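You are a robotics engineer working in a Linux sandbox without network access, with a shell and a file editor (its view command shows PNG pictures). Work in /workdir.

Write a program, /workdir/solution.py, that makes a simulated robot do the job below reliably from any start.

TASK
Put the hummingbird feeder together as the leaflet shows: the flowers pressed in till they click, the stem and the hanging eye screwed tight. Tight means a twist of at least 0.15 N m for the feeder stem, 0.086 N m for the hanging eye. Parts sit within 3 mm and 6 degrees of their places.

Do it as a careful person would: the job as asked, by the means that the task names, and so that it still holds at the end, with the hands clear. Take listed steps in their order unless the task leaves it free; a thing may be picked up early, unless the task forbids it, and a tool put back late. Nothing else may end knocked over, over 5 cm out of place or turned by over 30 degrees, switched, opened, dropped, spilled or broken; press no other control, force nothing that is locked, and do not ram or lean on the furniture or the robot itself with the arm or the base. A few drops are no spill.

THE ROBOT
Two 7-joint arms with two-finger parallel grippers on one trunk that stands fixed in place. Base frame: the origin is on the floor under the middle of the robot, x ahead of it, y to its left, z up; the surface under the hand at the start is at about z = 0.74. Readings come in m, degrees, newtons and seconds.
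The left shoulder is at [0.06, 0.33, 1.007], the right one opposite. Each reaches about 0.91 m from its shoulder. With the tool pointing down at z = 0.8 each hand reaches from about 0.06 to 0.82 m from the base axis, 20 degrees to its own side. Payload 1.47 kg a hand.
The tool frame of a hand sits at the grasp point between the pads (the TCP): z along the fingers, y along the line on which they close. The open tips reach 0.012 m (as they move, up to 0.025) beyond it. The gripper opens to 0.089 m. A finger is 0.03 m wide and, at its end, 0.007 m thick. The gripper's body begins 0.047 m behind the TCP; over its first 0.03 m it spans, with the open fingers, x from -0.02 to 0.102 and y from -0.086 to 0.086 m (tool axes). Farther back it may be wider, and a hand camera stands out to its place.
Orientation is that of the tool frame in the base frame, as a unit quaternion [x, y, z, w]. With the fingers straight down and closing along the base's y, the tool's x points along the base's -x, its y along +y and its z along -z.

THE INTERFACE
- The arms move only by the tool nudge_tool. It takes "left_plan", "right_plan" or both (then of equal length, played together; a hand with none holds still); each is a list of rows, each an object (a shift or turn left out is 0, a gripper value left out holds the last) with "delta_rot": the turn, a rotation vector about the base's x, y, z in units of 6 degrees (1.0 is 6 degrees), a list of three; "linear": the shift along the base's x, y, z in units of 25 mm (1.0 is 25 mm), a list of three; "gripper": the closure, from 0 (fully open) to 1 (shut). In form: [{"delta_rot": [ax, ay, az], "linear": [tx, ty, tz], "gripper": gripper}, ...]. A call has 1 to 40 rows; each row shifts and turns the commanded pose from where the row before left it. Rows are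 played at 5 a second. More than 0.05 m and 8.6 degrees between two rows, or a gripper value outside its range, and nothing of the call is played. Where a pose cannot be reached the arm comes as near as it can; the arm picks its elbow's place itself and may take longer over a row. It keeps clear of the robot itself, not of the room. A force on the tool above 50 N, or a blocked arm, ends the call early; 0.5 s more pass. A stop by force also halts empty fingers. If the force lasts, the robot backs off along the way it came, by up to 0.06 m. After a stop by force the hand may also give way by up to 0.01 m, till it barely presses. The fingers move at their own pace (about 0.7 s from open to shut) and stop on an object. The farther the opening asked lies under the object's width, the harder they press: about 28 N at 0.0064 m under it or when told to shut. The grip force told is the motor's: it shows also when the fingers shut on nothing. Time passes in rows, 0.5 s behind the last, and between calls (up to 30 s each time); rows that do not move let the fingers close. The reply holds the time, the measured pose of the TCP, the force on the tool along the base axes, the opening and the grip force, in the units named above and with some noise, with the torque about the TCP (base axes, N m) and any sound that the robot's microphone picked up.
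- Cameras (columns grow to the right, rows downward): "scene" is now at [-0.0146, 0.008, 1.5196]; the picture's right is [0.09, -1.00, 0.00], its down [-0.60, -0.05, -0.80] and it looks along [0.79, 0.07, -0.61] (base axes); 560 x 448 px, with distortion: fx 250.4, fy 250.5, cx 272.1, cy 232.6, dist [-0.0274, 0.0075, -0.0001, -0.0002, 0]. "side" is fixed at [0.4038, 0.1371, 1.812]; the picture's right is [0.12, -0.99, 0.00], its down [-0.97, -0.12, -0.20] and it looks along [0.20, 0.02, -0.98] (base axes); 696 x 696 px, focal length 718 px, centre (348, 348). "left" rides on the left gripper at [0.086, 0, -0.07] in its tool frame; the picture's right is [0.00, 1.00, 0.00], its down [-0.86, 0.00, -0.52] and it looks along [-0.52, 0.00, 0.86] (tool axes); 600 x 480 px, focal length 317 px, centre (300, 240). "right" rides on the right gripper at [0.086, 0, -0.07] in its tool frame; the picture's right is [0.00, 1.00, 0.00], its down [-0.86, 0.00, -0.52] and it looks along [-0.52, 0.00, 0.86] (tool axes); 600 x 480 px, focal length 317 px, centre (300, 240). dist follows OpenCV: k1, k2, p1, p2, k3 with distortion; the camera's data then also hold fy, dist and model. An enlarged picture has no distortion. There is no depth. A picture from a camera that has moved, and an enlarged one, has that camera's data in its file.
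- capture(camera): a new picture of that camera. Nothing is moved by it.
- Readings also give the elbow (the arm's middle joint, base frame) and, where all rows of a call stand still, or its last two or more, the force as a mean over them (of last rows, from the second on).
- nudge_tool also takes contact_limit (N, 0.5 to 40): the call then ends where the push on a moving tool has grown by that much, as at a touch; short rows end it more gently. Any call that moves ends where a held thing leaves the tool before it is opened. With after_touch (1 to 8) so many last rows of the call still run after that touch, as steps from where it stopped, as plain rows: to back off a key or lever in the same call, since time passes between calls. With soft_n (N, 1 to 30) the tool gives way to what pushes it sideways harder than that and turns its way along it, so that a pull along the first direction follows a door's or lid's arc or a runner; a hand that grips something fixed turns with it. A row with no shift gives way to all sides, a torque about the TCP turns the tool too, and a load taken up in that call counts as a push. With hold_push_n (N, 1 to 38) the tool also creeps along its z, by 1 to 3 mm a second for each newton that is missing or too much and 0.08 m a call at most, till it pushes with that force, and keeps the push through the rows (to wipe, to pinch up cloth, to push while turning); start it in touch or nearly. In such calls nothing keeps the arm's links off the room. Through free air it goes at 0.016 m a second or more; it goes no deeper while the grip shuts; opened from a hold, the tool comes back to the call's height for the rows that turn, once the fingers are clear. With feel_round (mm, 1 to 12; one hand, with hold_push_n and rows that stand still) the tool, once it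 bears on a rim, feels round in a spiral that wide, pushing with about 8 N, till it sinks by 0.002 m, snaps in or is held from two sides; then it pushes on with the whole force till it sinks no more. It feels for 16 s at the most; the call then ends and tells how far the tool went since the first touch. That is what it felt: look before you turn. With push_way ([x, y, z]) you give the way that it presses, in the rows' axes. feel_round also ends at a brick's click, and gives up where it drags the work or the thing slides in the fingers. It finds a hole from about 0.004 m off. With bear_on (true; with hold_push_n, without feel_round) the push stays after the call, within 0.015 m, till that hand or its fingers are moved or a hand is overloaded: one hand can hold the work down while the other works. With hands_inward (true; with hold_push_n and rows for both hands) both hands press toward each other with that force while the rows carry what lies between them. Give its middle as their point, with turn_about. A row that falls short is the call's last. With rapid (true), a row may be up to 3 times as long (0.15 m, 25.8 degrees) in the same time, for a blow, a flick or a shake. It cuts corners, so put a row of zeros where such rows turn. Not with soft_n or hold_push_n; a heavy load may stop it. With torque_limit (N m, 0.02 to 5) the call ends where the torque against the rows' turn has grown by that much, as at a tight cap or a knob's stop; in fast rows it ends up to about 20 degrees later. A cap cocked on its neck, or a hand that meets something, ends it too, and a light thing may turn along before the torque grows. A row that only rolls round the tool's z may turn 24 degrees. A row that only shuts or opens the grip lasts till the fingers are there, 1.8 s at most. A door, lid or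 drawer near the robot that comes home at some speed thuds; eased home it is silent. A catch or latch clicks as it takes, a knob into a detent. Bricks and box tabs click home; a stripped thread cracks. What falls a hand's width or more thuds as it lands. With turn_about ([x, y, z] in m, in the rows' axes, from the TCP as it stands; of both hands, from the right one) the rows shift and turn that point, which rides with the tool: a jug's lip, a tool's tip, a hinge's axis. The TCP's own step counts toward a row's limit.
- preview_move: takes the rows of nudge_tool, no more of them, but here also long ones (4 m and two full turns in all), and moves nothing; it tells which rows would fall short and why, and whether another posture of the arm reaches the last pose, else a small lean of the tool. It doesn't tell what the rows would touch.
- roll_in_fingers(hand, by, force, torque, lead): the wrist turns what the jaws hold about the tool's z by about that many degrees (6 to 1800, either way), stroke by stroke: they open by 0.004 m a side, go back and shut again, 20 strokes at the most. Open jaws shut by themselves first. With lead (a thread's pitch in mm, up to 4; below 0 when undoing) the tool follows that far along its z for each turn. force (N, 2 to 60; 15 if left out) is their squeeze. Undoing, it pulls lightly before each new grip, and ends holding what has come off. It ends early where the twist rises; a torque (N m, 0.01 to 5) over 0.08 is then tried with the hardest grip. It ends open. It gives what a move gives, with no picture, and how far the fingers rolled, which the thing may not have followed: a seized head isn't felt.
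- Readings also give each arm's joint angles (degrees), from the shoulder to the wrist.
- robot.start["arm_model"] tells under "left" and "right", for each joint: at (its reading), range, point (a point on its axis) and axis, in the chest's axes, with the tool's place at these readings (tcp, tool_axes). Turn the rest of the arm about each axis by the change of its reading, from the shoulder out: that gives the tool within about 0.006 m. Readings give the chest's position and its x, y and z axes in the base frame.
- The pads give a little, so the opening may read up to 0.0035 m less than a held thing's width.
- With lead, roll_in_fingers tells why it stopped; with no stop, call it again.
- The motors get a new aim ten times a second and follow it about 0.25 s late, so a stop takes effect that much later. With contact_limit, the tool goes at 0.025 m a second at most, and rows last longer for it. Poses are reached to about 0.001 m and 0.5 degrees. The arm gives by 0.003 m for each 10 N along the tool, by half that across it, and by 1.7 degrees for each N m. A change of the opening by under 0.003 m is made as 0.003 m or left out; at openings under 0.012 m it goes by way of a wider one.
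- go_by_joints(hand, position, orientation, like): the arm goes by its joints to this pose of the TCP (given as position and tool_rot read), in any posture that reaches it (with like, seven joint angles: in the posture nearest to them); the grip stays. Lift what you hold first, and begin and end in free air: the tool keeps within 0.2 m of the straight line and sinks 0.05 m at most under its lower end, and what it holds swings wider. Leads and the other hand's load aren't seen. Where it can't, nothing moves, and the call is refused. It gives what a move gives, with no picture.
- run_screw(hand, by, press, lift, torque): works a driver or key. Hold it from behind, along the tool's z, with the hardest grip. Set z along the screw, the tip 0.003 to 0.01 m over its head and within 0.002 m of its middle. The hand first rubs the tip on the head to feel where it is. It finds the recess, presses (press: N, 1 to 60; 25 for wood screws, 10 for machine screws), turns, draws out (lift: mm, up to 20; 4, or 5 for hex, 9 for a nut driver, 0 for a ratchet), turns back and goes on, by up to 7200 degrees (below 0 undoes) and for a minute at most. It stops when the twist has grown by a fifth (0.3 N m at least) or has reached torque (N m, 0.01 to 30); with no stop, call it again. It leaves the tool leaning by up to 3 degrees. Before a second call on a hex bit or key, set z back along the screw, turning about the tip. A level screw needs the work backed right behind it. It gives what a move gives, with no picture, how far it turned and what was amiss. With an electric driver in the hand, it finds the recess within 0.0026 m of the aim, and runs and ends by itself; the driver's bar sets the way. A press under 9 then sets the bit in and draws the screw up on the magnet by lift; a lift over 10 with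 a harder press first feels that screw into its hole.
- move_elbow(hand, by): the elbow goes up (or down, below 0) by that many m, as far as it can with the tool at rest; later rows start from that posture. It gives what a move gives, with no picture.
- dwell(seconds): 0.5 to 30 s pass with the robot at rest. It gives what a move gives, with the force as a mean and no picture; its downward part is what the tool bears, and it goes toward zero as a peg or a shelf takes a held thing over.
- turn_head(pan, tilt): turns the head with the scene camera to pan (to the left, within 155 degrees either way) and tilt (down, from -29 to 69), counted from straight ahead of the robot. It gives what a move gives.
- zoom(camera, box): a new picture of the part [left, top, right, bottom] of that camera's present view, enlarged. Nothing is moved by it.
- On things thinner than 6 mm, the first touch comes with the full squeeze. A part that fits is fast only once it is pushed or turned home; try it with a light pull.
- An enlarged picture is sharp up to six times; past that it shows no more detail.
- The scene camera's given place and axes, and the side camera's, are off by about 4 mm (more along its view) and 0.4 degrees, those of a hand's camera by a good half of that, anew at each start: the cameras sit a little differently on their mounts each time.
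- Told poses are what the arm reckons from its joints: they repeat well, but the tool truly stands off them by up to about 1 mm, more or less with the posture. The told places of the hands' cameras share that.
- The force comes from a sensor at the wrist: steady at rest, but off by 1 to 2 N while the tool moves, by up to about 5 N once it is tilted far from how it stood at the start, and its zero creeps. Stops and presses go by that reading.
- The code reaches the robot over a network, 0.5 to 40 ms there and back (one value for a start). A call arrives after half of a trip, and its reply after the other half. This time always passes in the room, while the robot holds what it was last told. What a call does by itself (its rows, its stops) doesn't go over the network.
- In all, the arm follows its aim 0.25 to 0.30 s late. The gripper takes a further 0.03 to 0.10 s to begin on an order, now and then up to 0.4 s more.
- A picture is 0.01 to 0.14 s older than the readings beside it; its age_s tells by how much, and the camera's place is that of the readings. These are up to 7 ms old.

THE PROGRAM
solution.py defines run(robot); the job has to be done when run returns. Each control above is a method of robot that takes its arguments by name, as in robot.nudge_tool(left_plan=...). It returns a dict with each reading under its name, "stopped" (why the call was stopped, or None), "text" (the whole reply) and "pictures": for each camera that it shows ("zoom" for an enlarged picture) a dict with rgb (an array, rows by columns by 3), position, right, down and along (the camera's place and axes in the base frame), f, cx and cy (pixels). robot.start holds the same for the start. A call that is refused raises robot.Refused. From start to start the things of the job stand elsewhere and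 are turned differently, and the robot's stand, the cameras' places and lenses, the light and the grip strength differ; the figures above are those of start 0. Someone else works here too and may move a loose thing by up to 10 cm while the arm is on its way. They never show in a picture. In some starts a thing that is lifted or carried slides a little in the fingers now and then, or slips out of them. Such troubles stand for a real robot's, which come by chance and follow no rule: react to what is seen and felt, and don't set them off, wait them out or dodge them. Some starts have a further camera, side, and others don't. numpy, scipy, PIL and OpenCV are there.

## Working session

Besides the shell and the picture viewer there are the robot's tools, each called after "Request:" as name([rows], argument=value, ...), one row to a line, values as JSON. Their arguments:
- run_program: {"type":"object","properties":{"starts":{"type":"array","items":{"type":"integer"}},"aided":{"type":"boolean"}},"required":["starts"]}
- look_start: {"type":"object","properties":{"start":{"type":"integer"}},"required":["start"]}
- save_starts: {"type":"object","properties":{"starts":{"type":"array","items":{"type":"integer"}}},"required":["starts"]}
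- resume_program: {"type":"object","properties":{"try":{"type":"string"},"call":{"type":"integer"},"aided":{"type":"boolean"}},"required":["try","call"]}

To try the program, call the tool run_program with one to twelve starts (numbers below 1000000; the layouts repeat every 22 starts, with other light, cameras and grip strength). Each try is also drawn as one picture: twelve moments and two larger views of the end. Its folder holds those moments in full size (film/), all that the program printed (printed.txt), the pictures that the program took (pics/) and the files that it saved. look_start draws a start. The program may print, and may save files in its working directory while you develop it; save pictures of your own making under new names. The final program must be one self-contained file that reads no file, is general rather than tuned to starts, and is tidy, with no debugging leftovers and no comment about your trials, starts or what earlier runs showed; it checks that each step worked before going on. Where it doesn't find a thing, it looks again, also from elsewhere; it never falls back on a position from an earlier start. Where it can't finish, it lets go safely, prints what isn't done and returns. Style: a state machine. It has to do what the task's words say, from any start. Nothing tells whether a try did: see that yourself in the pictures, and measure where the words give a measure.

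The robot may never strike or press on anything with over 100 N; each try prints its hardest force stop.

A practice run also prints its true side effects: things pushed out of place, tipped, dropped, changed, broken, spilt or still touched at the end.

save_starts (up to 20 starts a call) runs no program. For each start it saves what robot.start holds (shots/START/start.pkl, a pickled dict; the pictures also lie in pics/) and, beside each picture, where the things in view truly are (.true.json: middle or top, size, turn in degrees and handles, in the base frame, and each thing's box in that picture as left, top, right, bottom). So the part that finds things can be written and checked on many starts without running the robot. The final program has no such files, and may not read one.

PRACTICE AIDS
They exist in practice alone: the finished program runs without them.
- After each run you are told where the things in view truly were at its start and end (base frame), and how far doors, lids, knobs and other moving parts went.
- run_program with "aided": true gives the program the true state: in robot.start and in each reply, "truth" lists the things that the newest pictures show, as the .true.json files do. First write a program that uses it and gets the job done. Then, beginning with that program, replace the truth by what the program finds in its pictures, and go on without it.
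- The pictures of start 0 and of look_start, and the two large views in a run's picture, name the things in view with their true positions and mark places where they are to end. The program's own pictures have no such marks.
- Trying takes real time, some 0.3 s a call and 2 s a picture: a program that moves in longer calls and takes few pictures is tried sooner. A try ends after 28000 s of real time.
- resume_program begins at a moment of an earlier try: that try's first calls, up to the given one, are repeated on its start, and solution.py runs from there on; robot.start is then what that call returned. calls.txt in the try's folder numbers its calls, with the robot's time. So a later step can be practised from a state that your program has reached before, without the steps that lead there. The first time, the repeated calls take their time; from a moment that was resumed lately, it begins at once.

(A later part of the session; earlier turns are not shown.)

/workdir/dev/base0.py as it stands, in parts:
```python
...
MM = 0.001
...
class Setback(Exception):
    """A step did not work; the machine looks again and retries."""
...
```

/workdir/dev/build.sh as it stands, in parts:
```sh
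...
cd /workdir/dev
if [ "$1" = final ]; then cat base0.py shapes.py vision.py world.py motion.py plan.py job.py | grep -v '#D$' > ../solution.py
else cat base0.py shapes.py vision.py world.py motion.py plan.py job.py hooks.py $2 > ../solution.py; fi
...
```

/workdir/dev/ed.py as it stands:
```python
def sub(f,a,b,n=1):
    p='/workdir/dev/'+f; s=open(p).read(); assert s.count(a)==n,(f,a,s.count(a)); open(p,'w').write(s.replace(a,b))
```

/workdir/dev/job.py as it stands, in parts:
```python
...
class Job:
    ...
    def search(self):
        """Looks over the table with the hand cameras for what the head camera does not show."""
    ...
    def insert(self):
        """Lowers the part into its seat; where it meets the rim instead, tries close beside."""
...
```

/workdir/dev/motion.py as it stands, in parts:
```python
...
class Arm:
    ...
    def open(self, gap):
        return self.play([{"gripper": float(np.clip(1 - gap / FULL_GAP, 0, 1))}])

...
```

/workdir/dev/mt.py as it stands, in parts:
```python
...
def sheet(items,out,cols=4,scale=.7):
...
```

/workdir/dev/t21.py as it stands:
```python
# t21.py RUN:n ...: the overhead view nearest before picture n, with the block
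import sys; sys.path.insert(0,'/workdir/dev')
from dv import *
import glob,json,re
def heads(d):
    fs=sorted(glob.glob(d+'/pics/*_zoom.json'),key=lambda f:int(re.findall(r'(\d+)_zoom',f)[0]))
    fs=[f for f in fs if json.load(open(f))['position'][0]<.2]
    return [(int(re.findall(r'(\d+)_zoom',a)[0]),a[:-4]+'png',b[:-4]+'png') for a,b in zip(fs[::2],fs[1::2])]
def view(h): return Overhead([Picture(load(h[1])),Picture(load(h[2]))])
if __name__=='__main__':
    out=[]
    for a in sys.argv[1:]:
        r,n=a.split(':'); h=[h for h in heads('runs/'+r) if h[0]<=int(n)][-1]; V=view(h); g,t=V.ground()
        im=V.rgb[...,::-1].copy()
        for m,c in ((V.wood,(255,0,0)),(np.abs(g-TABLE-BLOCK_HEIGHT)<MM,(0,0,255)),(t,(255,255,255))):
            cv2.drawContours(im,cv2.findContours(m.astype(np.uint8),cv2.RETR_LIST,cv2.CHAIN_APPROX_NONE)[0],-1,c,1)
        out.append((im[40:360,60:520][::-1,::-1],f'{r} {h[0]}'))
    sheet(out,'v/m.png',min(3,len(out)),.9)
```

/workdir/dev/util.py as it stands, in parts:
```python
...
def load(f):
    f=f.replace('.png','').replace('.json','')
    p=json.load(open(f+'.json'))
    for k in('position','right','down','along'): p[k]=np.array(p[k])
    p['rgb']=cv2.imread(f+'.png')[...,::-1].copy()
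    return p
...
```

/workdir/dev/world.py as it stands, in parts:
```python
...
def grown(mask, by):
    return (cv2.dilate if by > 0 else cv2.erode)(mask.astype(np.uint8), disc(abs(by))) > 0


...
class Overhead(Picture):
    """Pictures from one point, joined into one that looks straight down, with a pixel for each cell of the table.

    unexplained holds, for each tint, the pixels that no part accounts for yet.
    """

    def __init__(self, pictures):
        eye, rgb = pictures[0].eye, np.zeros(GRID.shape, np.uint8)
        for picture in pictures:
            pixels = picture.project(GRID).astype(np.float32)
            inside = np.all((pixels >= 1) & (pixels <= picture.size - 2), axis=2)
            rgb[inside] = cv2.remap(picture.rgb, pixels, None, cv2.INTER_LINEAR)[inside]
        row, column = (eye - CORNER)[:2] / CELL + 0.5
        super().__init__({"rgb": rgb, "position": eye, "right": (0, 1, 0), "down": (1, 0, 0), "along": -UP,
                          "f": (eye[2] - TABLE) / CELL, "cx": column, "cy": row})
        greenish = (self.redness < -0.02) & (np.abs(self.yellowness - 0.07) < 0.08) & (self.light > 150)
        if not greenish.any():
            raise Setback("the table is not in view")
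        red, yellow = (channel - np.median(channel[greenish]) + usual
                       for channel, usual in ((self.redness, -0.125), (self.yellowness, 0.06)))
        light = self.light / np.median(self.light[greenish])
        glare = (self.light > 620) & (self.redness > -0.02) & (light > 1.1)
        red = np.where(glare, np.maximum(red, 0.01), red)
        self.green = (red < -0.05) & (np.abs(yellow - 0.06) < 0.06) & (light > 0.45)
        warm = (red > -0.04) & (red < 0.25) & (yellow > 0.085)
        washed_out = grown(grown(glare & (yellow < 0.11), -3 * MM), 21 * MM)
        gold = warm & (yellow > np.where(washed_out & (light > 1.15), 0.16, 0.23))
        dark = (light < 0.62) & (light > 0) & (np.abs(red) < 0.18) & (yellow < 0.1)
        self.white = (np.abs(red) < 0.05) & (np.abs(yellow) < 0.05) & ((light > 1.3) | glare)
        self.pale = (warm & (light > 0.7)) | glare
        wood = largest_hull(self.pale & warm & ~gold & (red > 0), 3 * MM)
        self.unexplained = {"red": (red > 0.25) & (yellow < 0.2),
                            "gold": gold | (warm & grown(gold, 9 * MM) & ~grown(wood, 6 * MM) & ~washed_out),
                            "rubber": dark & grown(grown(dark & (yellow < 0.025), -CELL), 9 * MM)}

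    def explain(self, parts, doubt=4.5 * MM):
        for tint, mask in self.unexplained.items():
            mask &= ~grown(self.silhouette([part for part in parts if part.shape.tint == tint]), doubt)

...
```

Request:
run_program(starts=[300,301,302,303,304,305,306,307,308,309,310], aided=false)

```text
start 300: the program ran to its end; ended at 794 s after 559 calls; force stops 0; side effects: none; picture: runs/048_start300/film.png
truly, at the start (base frame, m): feeder basin middle [0.646, 0.142, 0.778], turned -73.0 degrees; feeder cover middle [0.659, 0.409, 0.755], turned -103.0 degrees; ant moat middle [0.802, -0.086, 0.753], turned -85.0 degrees; moat seal middle [0.751, -0.205, 0.744], turned -126.0 degrees; feeder flower middle [0.609, -0.044, 0.757], turned -107.0 degrees; feeder flower middle [0.591, -0.105, 0.757], turned -107.0 degrees; feeder flower middle [0.573, -0.167, 0.757], turned -107.0 degrees; feeder flower middle [0.67, -0.062, 0.757], turned -107.0 degrees; feeder flower middle [0.652, -0.123, 0.757], turned -107.0 degrees; feeder flower middle [0.634, -0.185, 0.757], turned -107.0 degrees; feeder stem middle [0.802, -0.002, 0.791], turned -59.0 degrees; hanging eye middle [0.817, -0.183, 0.764], turned -74.0 degrees; flower block middle [0.621, -0.114, 0.749], turned -107.0 degrees
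truly, at the end (base frame, m): feeder basin middle [0.646, 0.143, 0.778], turned -120.0 degrees; feeder cover middle [0.646, 0.144, 0.789], turned -177.0 degrees; ant moat middle [0.647, 0.144, 0.876], turned -92.0 degrees; moat seal middle [0.647, 0.143, 0.89], turned -71.0 degrees; feeder flower middle [0.59, 0.141, 0.785], turned -145.0 degrees; feeder flower middle [0.677, 0.097, 0.785], turned -132.0 degrees; feeder flower middle [0.672, 0.194, 0.785], turned -153.0 degrees; feeder flower middle [0.616, 0.191, 0.785], turned -80.0 degrees; feeder flower middle [0.621, 0.094, 0.785], turned -168.0 degrees; feeder flower middle [0.702, 0.147, 0.785], turned -65.0 degrees; feeder stem middle [0.646, 0.143, 0.855], turned -19.0 degrees; hanging eye middle [0.646, 0.143, 0.918], turned 53.0 degrees
Setback in APPROACH: the seal is not as it was seen
The feeder is assembled.

start 301: the program ran to its end; ended at 771 s after 544 calls; force stops 0; side effects: none; picture: runs/048_start301/film.png
truly, at the start (base frame, m): feeder basin middle [0.666, 0.157, 0.778], turned -113.0 degrees; feeder cover middle [0.707, 0.444, 0.755], turned -110.0 degrees; ant moat middle [0.747, -0.015, 0.753], turned -114.0 degrees; moat seal middle [0.729, -0.177, 0.744], turned -61.0 degrees; feeder flower middle [0.566, -0.05, 0.757], turned -89.0 degrees; feeder flower middle [0.567, -0.114, 0.757], turned -89.0 degrees; feeder flower middle [0.568, -0.178, 0.757], turned -89.0 degrees; feeder flower middle [0.63, -0.049, 0.757], turned -89.0 degrees; feeder flower middle [0.631, -0.113, 0.757], turned -89.0 degrees; feeder flower middle [0.632, -0.177, 0.757], turned -89.0 degrees; feeder stem middle [0.827, 0.114, 0.791], turned -102.0 degrees; hanging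 eye middle [0.831, -0.153, 0.764], turned -67.0 degrees; flower block middle [0.599, -0.114, 0.749], turned -89.0 degrees
truly, at the end (base frame, m): feeder basin middle [0.658, 0.149, 0.778], turned 176.0 degrees; feeder cover middle [0.658, 0.149, 0.789], turned 153.0 degrees; ant moat middle [0.659, 0.15, 0.876], turned -138.0 degrees; moat seal middle [0.659, 0.149, 0.89], turned -39.0 degrees; feeder flower middle [0.661, 0.093, 0.785], turned -140.0 degrees; feeder flower middle [0.655, 0.205, 0.785], turned -136.0 degrees; feeder flower middle [0.611, 0.119, 0.785], turned 134.0 degrees; feeder flower middle [0.708, 0.124, 0.785], turned -48.0 degrees; feeder flower middle [0.608, 0.175, 0.785], turned -38.0 degrees; feeder flower middle [0.705, 0.18, 0.785], turned 155.0 degrees; feeder stem middle [0.658, 0.149, 0.855], turned -93.0 degrees; hanging eye middle [0.658, 0.149, 0.918], turned 29.0 degrees; flower block middle [0.6, -0.113, 0.749], turned -89.0 degrees
The feeder is assembled.

start 302: the program ran to its end; ended at 823 s after 578 calls; force stops 0; side effects: none; picture: runs/048_start302/film.png
truly, at the start (base frame, m): feeder basin middle [0.708, 0.124, 0.778], turned -89.0 degrees; feeder cover middle [0.662, 0.429, 0.755], turned -107.0 degrees; ant moat middle [0.771, -0.033, 0.753], turned -78.0 degrees; moat seal middle [0.868, -0.073, 0.744], turned -120.0 degrees; feeder flower middle [0.558, -0.035, 0.757], turned -94.0 degrees; feeder flower middle [0.553, -0.099, 0.757], turned -94.0 degrees; feeder flower middle [0.548, -0.163, 0.757], turned -94.0 degrees; feeder flower middle [0.622, -0.04, 0.757], turned -94.0 degrees; feeder flower middle [0.617, -0.104, 0.757], turned -94.0 degrees; feeder flower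 middle [0.612, -0.168, 0.757], turned -94.0 degrees; feeder stem middle [0.681, -0.011, 0.791], turned -94.0 degrees; hanging eye middle [0.74, -0.222, 0.764], turned -116.0 degrees; flower block middle [0.585, -0.101, 0.749], turned -94.0 degrees
truly, at the end (base frame, m): feeder basin middle [0.635, 0.15, 0.778], turned -114.0 degrees; feeder cover middle [0.635, 0.149, 0.789], turned -154.0 degrees; ant moat middle [0.636, 0.15, 0.876], turned -83.0 degrees; moat seal middle [0.636, 0.15, 0.89], turned 10.0 degrees; feeder flower middle [0.682, 0.118, 0.785], turned -84.0 degrees; feeder flower middle [0.589, 0.18, 0.785], turned -82.0 degrees; feeder flower middle [0.685, 0.174, 0.785], turned -161.0 degrees; feeder flower middle [0.585, 0.124, 0.785], turned -77.0 degrees; feeder flower middle [0.632, 0.093, 0.785], turned -102.0 degrees; feeder flower middle [0.639, 0.205, 0.785], turned 1.0 degrees; feeder stem middle [0.635, 0.15, 0.855], turned 78.0 degrees; hanging eye middle [0.635, 0.15, 0.918], turned 52.0 degrees; flower block middle [0.585, -0.101, 0.749], turned -94.0 degrees
Setback in APPROACH: the cover is not as it was seen
The feeder is assembled.

start 303: the program ran to its end; ended at 785 s after 555 calls; force stops 0; side effects: none; picture: runs/048_start303/film.png
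truly, at the start (base frame, m): feeder basin middle [0.658, 0.14, 0.778], turned -73.0 degrees; feeder cover middle [0.676, 0.435, 0.755], turned -99.0 degrees; ant moat middle [0.78, -0.083, 0.753], turned -81.0 degrees; moat seal middle [0.731, -0.183, 0.744], turned -103.0 degrees; feeder flower middle [0.566, -0.066, 0.757], turned -77.0 degrees; feeder flower middle [0.58, -0.129, 0.757], turned -77.0 degrees; feeder flower middle [0.595, -0.191, 0.757], turned -77.0 degrees; feeder flower middle [0.628, -0.052, 0.757], turned -77.0 degrees; feeder flower middle [0.643, -0.114, 0.757], turned -77.0 degrees; feeder flower middle [0.657, -0.176, 0.757], turned -77.0 degrees; feeder stem middle [0.858, 0.065, 0.791], turned -74.0 degrees; hanging eye middle [0.878, -0.139, 0.764], turned -114.0 degrees; flower block middle [0.611, -0.121, 0.749], turned -77.0 degrees
truly, at the end (base frame, m): feeder basin middle [0.657, 0.139, 0.778], turned -94.0 degrees; feeder cover middle [0.656, 0.138, 0.789], turned -150.0 degrees; ant moat middle [0.657, 0.139, 0.876], turned -78.0 degrees; moat seal middle [0.656, 0.139, 0.89], turned -118.0 degrees; feeder flower middle [0.705, 0.11, 0.785], turned -32.0 degrees; feeder flower middle [0.608, 0.111, 0.785], turned -155.0 degrees; feeder flower middle [0.656, 0.082, 0.785], turned -92.0 degrees; feeder flower middle [0.608, 0.166, 0.785], turned -83.0 degrees; feeder flower middle [0.705, 0.166, 0.785], turned -149.0 degrees; feeder flower middle [0.657, 0.194, 0.785], turned -132.0 degrees; feeder stem middle [0.657, 0.139, 0.855], turned -15.0 degrees; hanging eye middle [0.657, 0.139, 0.918], turned 48.0 degrees; flower block middle [0.612, -0.121, 0.749], turned -77.0 degrees
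The feeder is assembled.

start 304: the program ran to its end; ended at 834 s after 573 calls; force stops 0; side effects: none; picture: runs/048_start304/film.png
truly, at the start (base frame, m): feeder basin middle [0.725, 0.15, 0.778], turned -92.0 degrees; feeder cover middle [0.691, 0.419, 0.755], turned -60.0 degrees; ant moat middle [0.804, -0.052, 0.753], turned -104.0 degrees; moat seal middle [0.734, -0.172, 0.744], turned -113.0 degrees; feeder flower middle [0.609, -0.028, 0.757], turned -119.0 degrees; feeder flower middle [0.578, -0.084, 0.757], turned -119.0 degrees; feeder flower middle [0.547, -0.14, 0.757], turned -119.0 degrees; feeder flower middle [0.665, -0.059, 0.757], turned -119.0 degrees; feeder flower middle [0.634, -0.115, 0.757], turned -119.0 degrees; feeder flower middle [0.603, -0.171, 0.757], turned -119.0 degrees; feeder stem middle [0.805, 0.015, 0.791], turned -91.0 degrees; hanging eye middle [0.785, -0.245, 0.764], turned -93.0 degrees; flower block middle [0.606, -0.099, 0.749], turned -119.0 degrees
truly, at the end (base frame, m): feeder basin middle [0.648, 0.173, 0.778], turned -102.0 degrees; feeder cover middle [0.647, 0.173, 0.789], turned -94.0 degrees; ant moat middle [0.648, 0.174, 0.876], turned -95.0 degrees; moat seal middle [0.648, 0.173, 0.89], turned -88.0 degrees; feeder flower middle [0.694, 0.141, 0.785], turned -154.0 degrees; feeder flower middle [0.601, 0.204, 0.785], turned -104.0 degrees; feeder flower middle [0.651, 0.229, 0.785], turned -20.0 degrees; feeder flower middle [0.597, 0.148, 0.785], turned -97.0 degrees; feeder flower middle [0.643, 0.117, 0.785], turned -97.0 degrees; feeder flower middle [0.698, 0.197, 0.785], turned -23.0 degrees; feeder stem middle [0.648, 0.173, 0.855], turned -13.0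 degrees; hanging eye middle [0.648, 0.173, 0.918], turned 54.0 degrees
The feeder is assembled.

start 305: the program ran to its end; ended at 888 s after 605 calls; force stops 0; side effects: none; picture: runs/048_start305/film.png
truly, at the start (base frame, m): feeder basin middle [0.705, 0.137, 0.778], turned -98.0 degrees; feeder cover middle [0.647, 0.376, 0.755], turned -87.0 degrees; ant moat middle [0.833, -0.037, 0.753], turned -88.0 degrees; moat seal middle [0.858, -0.173, 0.744], turned -125.0 degrees; feeder flower middle [0.543, -0.031, 0.757], turned -84.0 degrees; feeder flower middle [0.549, -0.095, 0.757], turned -84.0 degrees; feeder flower middle [0.556, -0.158, 0.757], turned -84.0 degrees; feeder flower middle [0.607, -0.024, 0.757], turned -84.0 degrees; feeder flower middle [0.613, -0.088, 0.757], turned -84.0 degrees; feeder flower middle [0.62, -0.152, 0.757], turned -84.0 degrees; feeder stem middle [0.714, -0.064, 0.791], turned -125.0 degrees; hanging eye middle [0.683, -0.235, 0.764], turned -60.0 degrees; flower block middle [0.581, -0.091, 0.749], turned -84.0 degrees
truly, at the end (base frame, m): feeder basin middle [0.643, 0.17, 0.778], turned -131.0 degrees; feeder cover middle [0.643, 0.171, 0.789], turned -145.0 degrees; ant moat middle [0.644, 0.17, 0.876], turned -71.0 degrees; moat seal middle [0.644, 0.17, 0.89], turned -128.0 degrees; feeder flower middle [0.694, 0.147, 0.785], turned -95.0 degrees; feeder flower middle [0.592, 0.194, 0.785], turned -96.0 degrees; feeder flower middle [0.638, 0.226, 0.785], turned 16.0 degrees; feeder flower middle [0.597, 0.138, 0.785], turned -152.0 degrees; feeder flower middle [0.689, 0.203, 0.785], turned -153.0 degrees; feeder flower middle [0.648, 0.115, 0.785], turned -81.0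 degrees; feeder stem middle [0.643, 0.17, 0.855], turned -29.0 degrees; hanging eye middle [0.643, 0.17, 0.918], turned 61.0 degrees
Setback in AIM: stopped in row 5 (left hand): the held thing left the tool; the commanded pose is now the measured one
Setback in GRIP: the flower is not between the fingers
The feeder is assembled.

start 306: the program ran to its end; ended at 1206 s after 601 calls; force stops 0; side effects: hf flower on the floor; picture: runs/048_start306/film.png
truly, at the start (base frame, m): feeder basin middle [0.716, 0.143, 0.778], turned -100.0 degrees; feeder cover middle [0.683, 0.418, 0.755], turned -110.0 degrees; ant moat middle [0.81, -0.122, 0.753], turned -51.0 degrees; moat seal middle [0.742, -0.148, 0.744], turned -80.0 degrees; feeder flower middle [0.545, -0.021, 0.757], turned -89.0 degrees; feeder flower middle [0.546, -0.085, 0.757], turned -89.0 degrees; feeder flower middle [0.547, -0.149, 0.757], turned -89.0 degrees; feeder flower middle [0.609, -0.02, 0.757], turned -89.0 degrees; feeder flower middle [0.61, -0.084, 0.757], turned -89.0 degrees; feeder flower middle [0.611, -0.148, 0.757], turned -89.0 degrees; feeder stem middle [0.858, 0.014, 0.791], turned -91.0 degrees; hanging eye middle [0.678, -0.102, 0.764], turned -128.0 degrees; flower block middle [0.578, -0.085, 0.749], turned -89.0 degrees
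truly, at the end (base frame, m): feeder basin middle [0.642, 0.17, 0.778], turned -98.0 degrees; feeder cover middle [0.641, 0.171, 0.789], turned -130.0 degrees; ant moat middle [0.81, -0.122, 0.753], turned -51.0 degrees; moat seal middle [0.742, -0.148, 0.744], turned -80.0 degrees; feeder flower middle [0.697, 0.161, 0.785], turned -23.0 degrees; feeder flower middle [0.586, 0.18, 0.785], turned -65.0 degrees; feeder flower middle [0.47, 0.011, 0.01], turned 100.0 degrees; feeder flower middle [0.605, 0.128, 0.785], turned -137.0 degrees; feeder flower middle [0.677, 0.214, 0.785], turned -138.0 degrees; feeder flower middle [0.661, 0.118, 0.785], turned -83.0 degrees; feeder stem middle [0.858, 0.014, 0.791], turned -91.0 degrees; hanging eye middle [0.678, -0.102, 0.764], turned -128.0 degrees
Setback in GRIP: stopped in row 3 (left hand): the held thing left the tool; the commanded pose is now the measured one
Setback in AIM: stopped in row 9 (left hand): the held thing left the tool; the commanded pose is now the measured one
Setback in SEARCH: the flower is nowhere to be seen
Setback in SEARCH: the flower is nowhere to be seen
Setback in SEARCH: the flower is nowhere to be seen
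Setback in SEARCH: the flower is nowhere to be seen
Setback in SEARCH: the flower is nowhere to be seen
Setback in SEARCH: the flower is nowhere to be seen
Setback in SEARCH: the flower is nowhere to be seen
Setback in SEARCH: the flower is nowhere to be seen
Setback in SEARCH: the flower is nowhere to be seen
Setback in SEARCH: the flower is nowhere to be seen
Setback in SEARCH: the flower is nowhere to be seen
Setback in SEARCH: the flower is nowhere to be seen
Setback in SEARCH: the flower is nowhere to be seen
Not done: flower, stem, ant moat, seal, hanging eye

start 307: the program ran to its end; ended at 840 s after 604 calls; force stops 0; side effects: none; picture: runs/048_start307/film.png
truly, at the start (base frame, m): feeder basin middle [0.708, 0.176, 0.778], turned -93.0 degrees; feeder cover middle [0.665, 0.406, 0.755], turned -93.0 degrees; ant moat middle [0.732, -0.049, 0.753], turned -77.0 degrees; moat seal middle [0.648, -0.206, 0.744], turned -57.0 degrees; feeder flower middle [0.56, -0.014, 0.757], turned -85.0 degrees; feeder flower middle [0.566, -0.078, 0.757], turned -85.0 degrees; feeder flower middle [0.571, -0.142, 0.757], turned -85.0 degrees; feeder flower middle [0.624, -0.009, 0.757], turned -85.0 degrees; feeder flower middle [0.63, -0.072, 0.757], turned -85.0 degrees; feeder flower middle [0.635, -0.136, 0.757], turned -85.0 degrees; feeder stem middle [0.815, 0.005, 0.791], turned -70.0 degrees; hanging eye middle [0.797, -0.216, 0.764], turned -89.0 degrees; flower block middle [0.598, -0.075, 0.749], turned -85.0 degrees
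truly, at the end (base frame, m): feeder basin middle [0.65, 0.174, 0.778], turned -114.0 degrees; feeder cover middle [0.65, 0.175, 0.789], turned -136.0 degrees; ant moat middle [0.65, 0.174, 0.876], turned -80.0 degrees; moat seal middle [0.65, 0.175, 0.89], turned -123.0 degrees; feeder flower middle [0.704, 0.159, 0.785], turned -85.0 degrees; feeder flower middle [0.596, 0.19, 0.785], turned -85.0 degrees; feeder flower middle [0.61, 0.136, 0.785], turned -145.0 degrees; feeder flower middle [0.69, 0.214, 0.785], turned -161.0 degrees; feeder flower middle [0.636, 0.229, 0.785], turned -68.0 degrees; feeder flower middle [0.664, 0.12, 0.785], turned -85.0 degrees; feeder stem middle [0.65, 0.174, 0.855], turned -3.0 degrees; hanging eye middle [0.65, 0.174, 0.918], turned 48.0 degrees
The feeder is assembled.

start 308: the program ran to its end; ended at 831 s after 594 calls; force stops 0; side effects: none; picture: runs/048_start308/film.png
truly, at the start (base frame, m): feeder basin middle [0.663, 0.133, 0.778], turned -88.0 degrees; feeder cover middle [0.654, 0.436, 0.755], turned -80.0 degrees; ant moat middle [0.813, -0.096, 0.753], turned -86.0 degrees; moat seal middle [0.705, -0.142, 0.744], turned -108.0 degrees; feeder flower middle [0.565, -0.013, 0.757], turned -83.0 degrees; feeder flower middle [0.573, -0.077, 0.757], turned -83.0 degrees; feeder flower middle [0.58, -0.14, 0.757], turned -83.0 degrees; feeder flower middle [0.629, -0.006, 0.757], turned -83.0 degrees; feeder flower middle [0.636, -0.069, 0.757], turned -83.0 degrees; feeder flower middle [0.644, -0.133, 0.757], turned -83.0 degrees; feeder stem middle [0.804, 0.016, 0.791], turned -55.0 degrees; hanging eye middle [0.814, -0.166, 0.764], turned -123.0 degrees; flower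 block middle [0.605, -0.073, 0.749], turned -83.0 degrees
truly, at the end (base frame, m): feeder basin middle [0.66, 0.133, 0.778], turned -137.0 degrees; feeder cover middle [0.66, 0.133, 0.789], turned -155.0 degrees; ant moat middle [0.661, 0.133, 0.876], turned -77.0 degrees; moat seal middle [0.661, 0.133, 0.89], turned -143.0 degrees; feeder flower middle [0.706, 0.101, 0.785], turned -112.0 degrees; feeder flower middle [0.615, 0.166, 0.785], turned -111.0 degrees; feeder flower middle [0.711, 0.157, 0.785], turned -160.0 degrees; feeder flower middle [0.655, 0.078, 0.785], turned -119.0 degrees; feeder flower middle [0.665, 0.189, 0.785], turned -153.0 degrees; feeder flower middle [0.609, 0.11, 0.785], turned -52.0 degrees; feeder stem middle [0.66, 0.133, 0.855], turned -13.0 degrees; hanging eye middle [0.66, 0.133, 0.918], turned -126.0 degrees
The feeder is assembled.

start 309: the program ran to its end; ended at 756 s after 540 calls; force stops 0; side effects: none; picture: runs/048_start309/film.png
truly, at the start (base frame, m): feeder basin middle [0.651, 0.167, 0.778], turned -84.0 degrees; feeder cover middle [0.633, 0.433, 0.755], turned -81.0 degrees; ant moat middle [0.756, -0.095, 0.753], turned -93.0 degrees; moat seal middle [0.745, -0.177, 0.744], turned -88.0 degrees; feeder flower middle [0.603, 0.018, 0.757], turned -87.0 degrees; feeder flower middle [0.606, -0.046, 0.757], turned -87.0 degrees; feeder flower middle [0.609, -0.11, 0.757], turned -87.0 degrees; feeder flower middle [0.667, 0.021, 0.757], turned -87.0 degrees; feeder flower middle [0.67, -0.043, 0.757], turned -87.0 degrees; feeder flower middle [0.673, -0.107, 0.757], turned -87.0 degrees; feeder stem middle [0.795, -0.016, 0.791], turned -99.0 degrees; hanging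 eye middle [0.856, -0.172, 0.764], turned -86.0 degrees; flower block middle [0.638, -0.044, 0.749], turned -87.0 degrees
truly, at the end (base frame, m): feeder basin middle [0.657, 0.167, 0.778], turned -112.0 degrees; feeder cover middle [0.657, 0.166, 0.789], turned -135.0 degrees; ant moat middle [0.658, 0.167, 0.876], turned -79.0 degrees; moat seal middle [0.658, 0.167, 0.89], turned -58.0 degrees; feeder flower middle [0.711, 0.151, 0.785], turned -54.0 degrees; feeder flower middle [0.642, 0.22, 0.785], turned -93.0 degrees; feeder flower middle [0.671, 0.112, 0.785], turned -155.0 degrees; feeder flower middle [0.603, 0.18, 0.785], turned -3.0 degrees; feeder flower middle [0.617, 0.126, 0.785], turned 75.0 degrees; feeder flower middle [0.696, 0.206, 0.785], turned -152.0 degrees; feeder stem middle [0.657, 0.167, 0.855], turned -17.0 degrees; hanging eye middle [0.657, 0.167, 0.918], turned 57.0 degrees
The feeder is assembled.

start 310: the program ran to its end; ended at 843 s after 598 calls; force stops 0; side effects: none; picture: runs/048_start310/film.png
truly, at the start (base frame, m): feeder basin middle [0.719, 0.16, 0.778], turned -96.0 degrees; feeder cover middle [0.726, 0.426, 0.755], turned -71.0 degrees; ant moat middle [0.808, -0.087, 0.753], turned -73.0 degrees; moat seal middle [0.755, -0.183, 0.744], turned -94.0 degrees; feeder flower middle [0.597, -0.061, 0.757], turned -79.0 degrees; feeder flower middle [0.61, -0.124, 0.757], turned -79.0 degrees; feeder flower middle [0.622, -0.187, 0.757], turned -79.0 degrees; feeder flower middle [0.66, -0.049, 0.757], turned -79.0 degrees; feeder flower middle [0.672, -0.112, 0.757], turned -79.0 degrees; feeder flower middle [0.685, -0.174, 0.757], turned -79.0 degrees; feeder stem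 middle [0.79, -0.015, 0.791], turned -99.0 degrees; hanging eye middle [0.809, -0.216, 0.764], turned -60.0 degrees; flower block middle [0.641, -0.118, 0.749], turned -79.0 degrees
truly, at the end (base frame, m): feeder basin middle [0.63, 0.238, 0.778], turned -99.0 degrees; feeder cover middle [0.629, 0.237, 0.789], turned -92.0 degrees; ant moat middle [0.631, 0.238, 0.876], turned -56.0 degrees; moat seal middle [0.631, 0.238, 0.89], turned -62.0 degrees; feeder flower middle [0.582, 0.267, 0.785], turned -57.0 degrees; feeder flower middle [0.58, 0.211, 0.785], turned -43.0 degrees; feeder flower middle [0.679, 0.264, 0.785], turned 26.0 degrees; feeder flower middle [0.677, 0.208, 0.785], turned -65.0 degrees; feeder flower middle [0.628, 0.181, 0.785], turned -32.0 degrees; feeder flower middle [0.631, 0.293, 0.785], turned -49.0 degrees; feeder stem middle [0.63, 0.238, 0.855], turned 8.0 degrees; hanging eye middle [0.63, 0.238, 0.918], turned 66.0 degrees
Setback in APPROACH: the seal is not as it was seen
The feeder is assembled.
```

```bash
cd /workdir && cat > /tmp/b.py <<'E'
import sys; sys.path.insert(0,'/workdir/dev')
from t21 import *
H=heads('runs/048_start306'); print([h[0] for h in H][:20])
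out=[(view(h).rgb[20:330,100:560][::-1,::-1,::-1],str(h[0])) for h in H[3:12]]
sheet(out,'v/m.png',3,.8)
E
python /tmp/b.py
```

```text
[8, 19, 45, 54, 90, 105, 142, 177, 208, 226, 233, 269, 295, 321, 326, 347, 352, 373, 378, 399]
```

View /workdir/v/m.png

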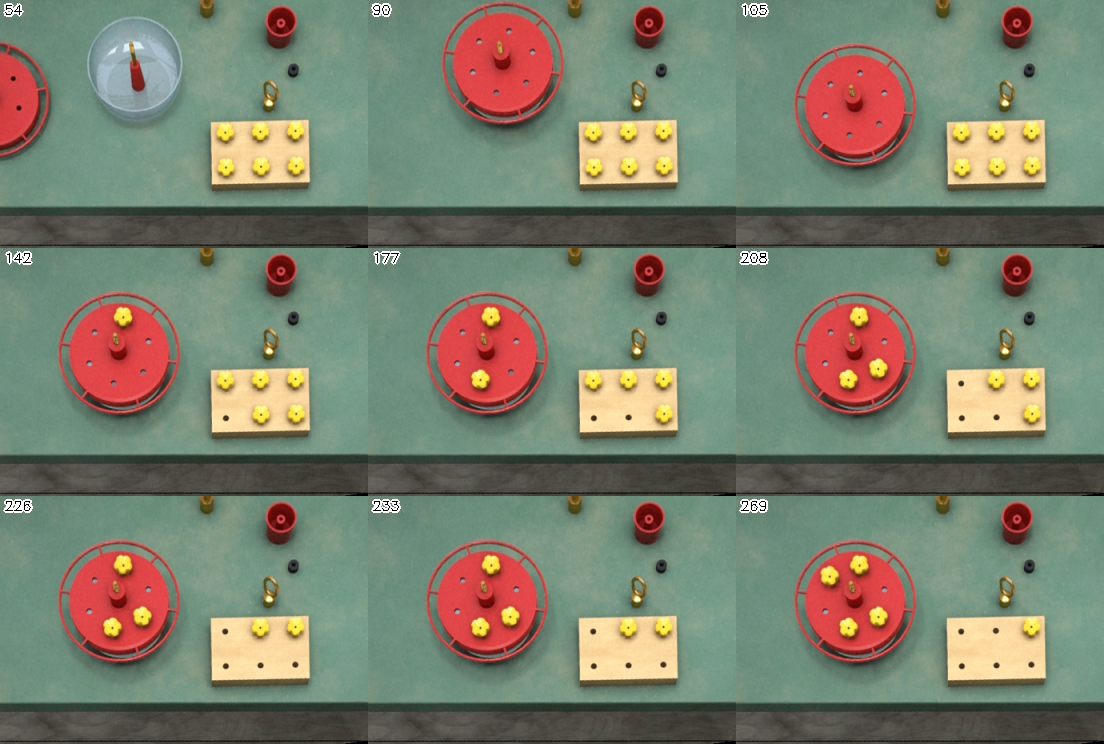

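```bash
cd /workdir && python - <<'E'
import glob,re,pickle,collections
T={'stem':[],'eye':[]}; heard=collections.Counter(); fmax=0
for d in sorted(glob.glob('runs/047*')+glob.glob('runs/040*')):
    k=None
    for l in open(d+'/printed.txt'):
        if l.strip().startswith('move'): k='eye' if 'eye' in l else 'stem'
        if 'twists' in l: T[k].append(max(map(float,re.search(r'\((.*?)\)',l).group(1).split())))
    for e in pickle.load(open(d+'/log.pkl','rb')):
        if e.get('heard'): heard[str(e['heard'])[:60]]+=1
        for s in('left','right'):
            if s+'_contact_force' in e: fmax=max(fmax,sum(x*x for x in e[s+'_contact_force'])**.5)
print({k:(len(v),min(v),max(v)) for k,v in T.items()}); print(heard.most_common(8)); print(fmax)
E
python - <<'E'
import sys; sys.path.insert(0,'/workdir/dev')
from ed import sub
sub('world.py','''    unexplained holds, for each tint, the pixels that no part accounts for yet.
''','''    green, white and pale mark the table, the leaflet and whatever may be wood. unexplained holds, for each tint, the
    pixels that no part accounts for yet.
''')
sub('world.py','''"cx": column, "cy": row})
        greenish = (self.redness < -0.02) & (np.abs(self.yellowness - 0.07) < 0.08) & (self.light > 150)
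        if not greenish.any():
            raise Setback("the table is not in view")
        red, yellow = (channel - np.median(channel[greenish]) + usual
                       for channel, usual in ((self.redness, -0.125), (self.yellowness, 0.06)))
        light = self.light / np.median(self.light[greenish])
        glare = (self.light > 620) & (self.redness > -0.02) & (light > 1.1)
        red = np.where(glare, np.maximum(red, 0.01), red)
        self.green = (red < -0.05) & (np.abs(yellow - 0.06) < 0.06) & (light > 0.45)
        warm = (red > -0.04) & (red < 0.25) & (yellow > 0.085)
        washed_out = grown(grown(glare & (yellow < 0.11), -3 * MM), 21 * MM)
        gold = warm & (yellow > np.where(washed_out & (light > 1.15), 0.16, 0.23))
        dark = (light < 0.62) & (light > 0) & (np.abs(red) < 0.18) & (yellow < 0.1)
        self.white =''','''"cx": column, "cy": row})
        red, yellow, light, glare = self.balanced()
        warm = (red > -0.04) & (red < 0.25) & (yellow > 0.085)
        washed_out = grown(grown(glare & (yellow < 0.11), -3 * MM), 21 * MM)
        gold = warm & (yellow > np.where(washed_out & (light > 1.15), 0.16, 0.23))
        dark = (light < 0.62) & (light > 0) & (np.abs(red) < 0.18) & (yellow < 0.1)
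        self.green = (red < -0.05) & (np.abs(yellow - 0.06) < 0.06) & (light > 0.45)
        self.white =''')
sub('world.py','''    def explain(self, parts, doubt=4.5 * MM):
''','''    def balanced(self):
        """Redness, yellowness and light measured against the green table, and the pixels that are overexposed."""
        greenish = (self.redness < -0.02) & (np.abs(self.yellowness - 0.07) < 0.08) & (self.light > 150)
        if not greenish.any():
            raise Setback("the table is not in view")
        red, yellow = (channel - np.median(channel[greenish]) + usual
                       for channel, usual in ((self.redness, -0.125), (self.yellowness, 0.06)))
        light = self.light / np.median(self.light[greenish])
        glare = (self.light > 620) & (self.redness > -0.02) & (light > 1.1)
        return np.where(glare, np.maximum(red, 0.01), red), yellow, light, glare

    def explain(self, parts, doubt=4.5 * MM):
''')
E
python dev/t24.py 0 047 048 | cut -c1-600
```

```text
{'stem': (24, 0.05, 0.29), 'eye': (21, 0.02, 0.22)}
[('snap', 126), ('thud', 11), ('thud, thud', 2)]
20.42082270624766
0 iou [0.74 0.78 0.87] table [0.55 0.59 0.61] 
```

```bash
cd /workdir; ls; ls bak; diff solution.py bak/48/solution.py && echo same; wc -l solution.py; cat dev/build.sh
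```

```text
bak
data
dev
mont.py
pics
runs
shots
show.py
solution.py
start0
t.py
v
22
25
28
34
40
41
47
48
same
1715 solution.py
#!/bin/bash
# build.sh dev [extra.py] | final
cd /workdir/dev
if [ "$1" = final ]; then cat base0.py shapes.py vision.py world.py motion.py plan.py job.py | grep -v '#D$' > ../solution.py
else cat base0.py shapes.py vision.py world.py motion.py plan.py job.py hooks.py $2 > ../solution.py; fi
python -c "compile(open('/workdir/solution.py').read(),'s','exec')" && wc -l ../solution.py
```

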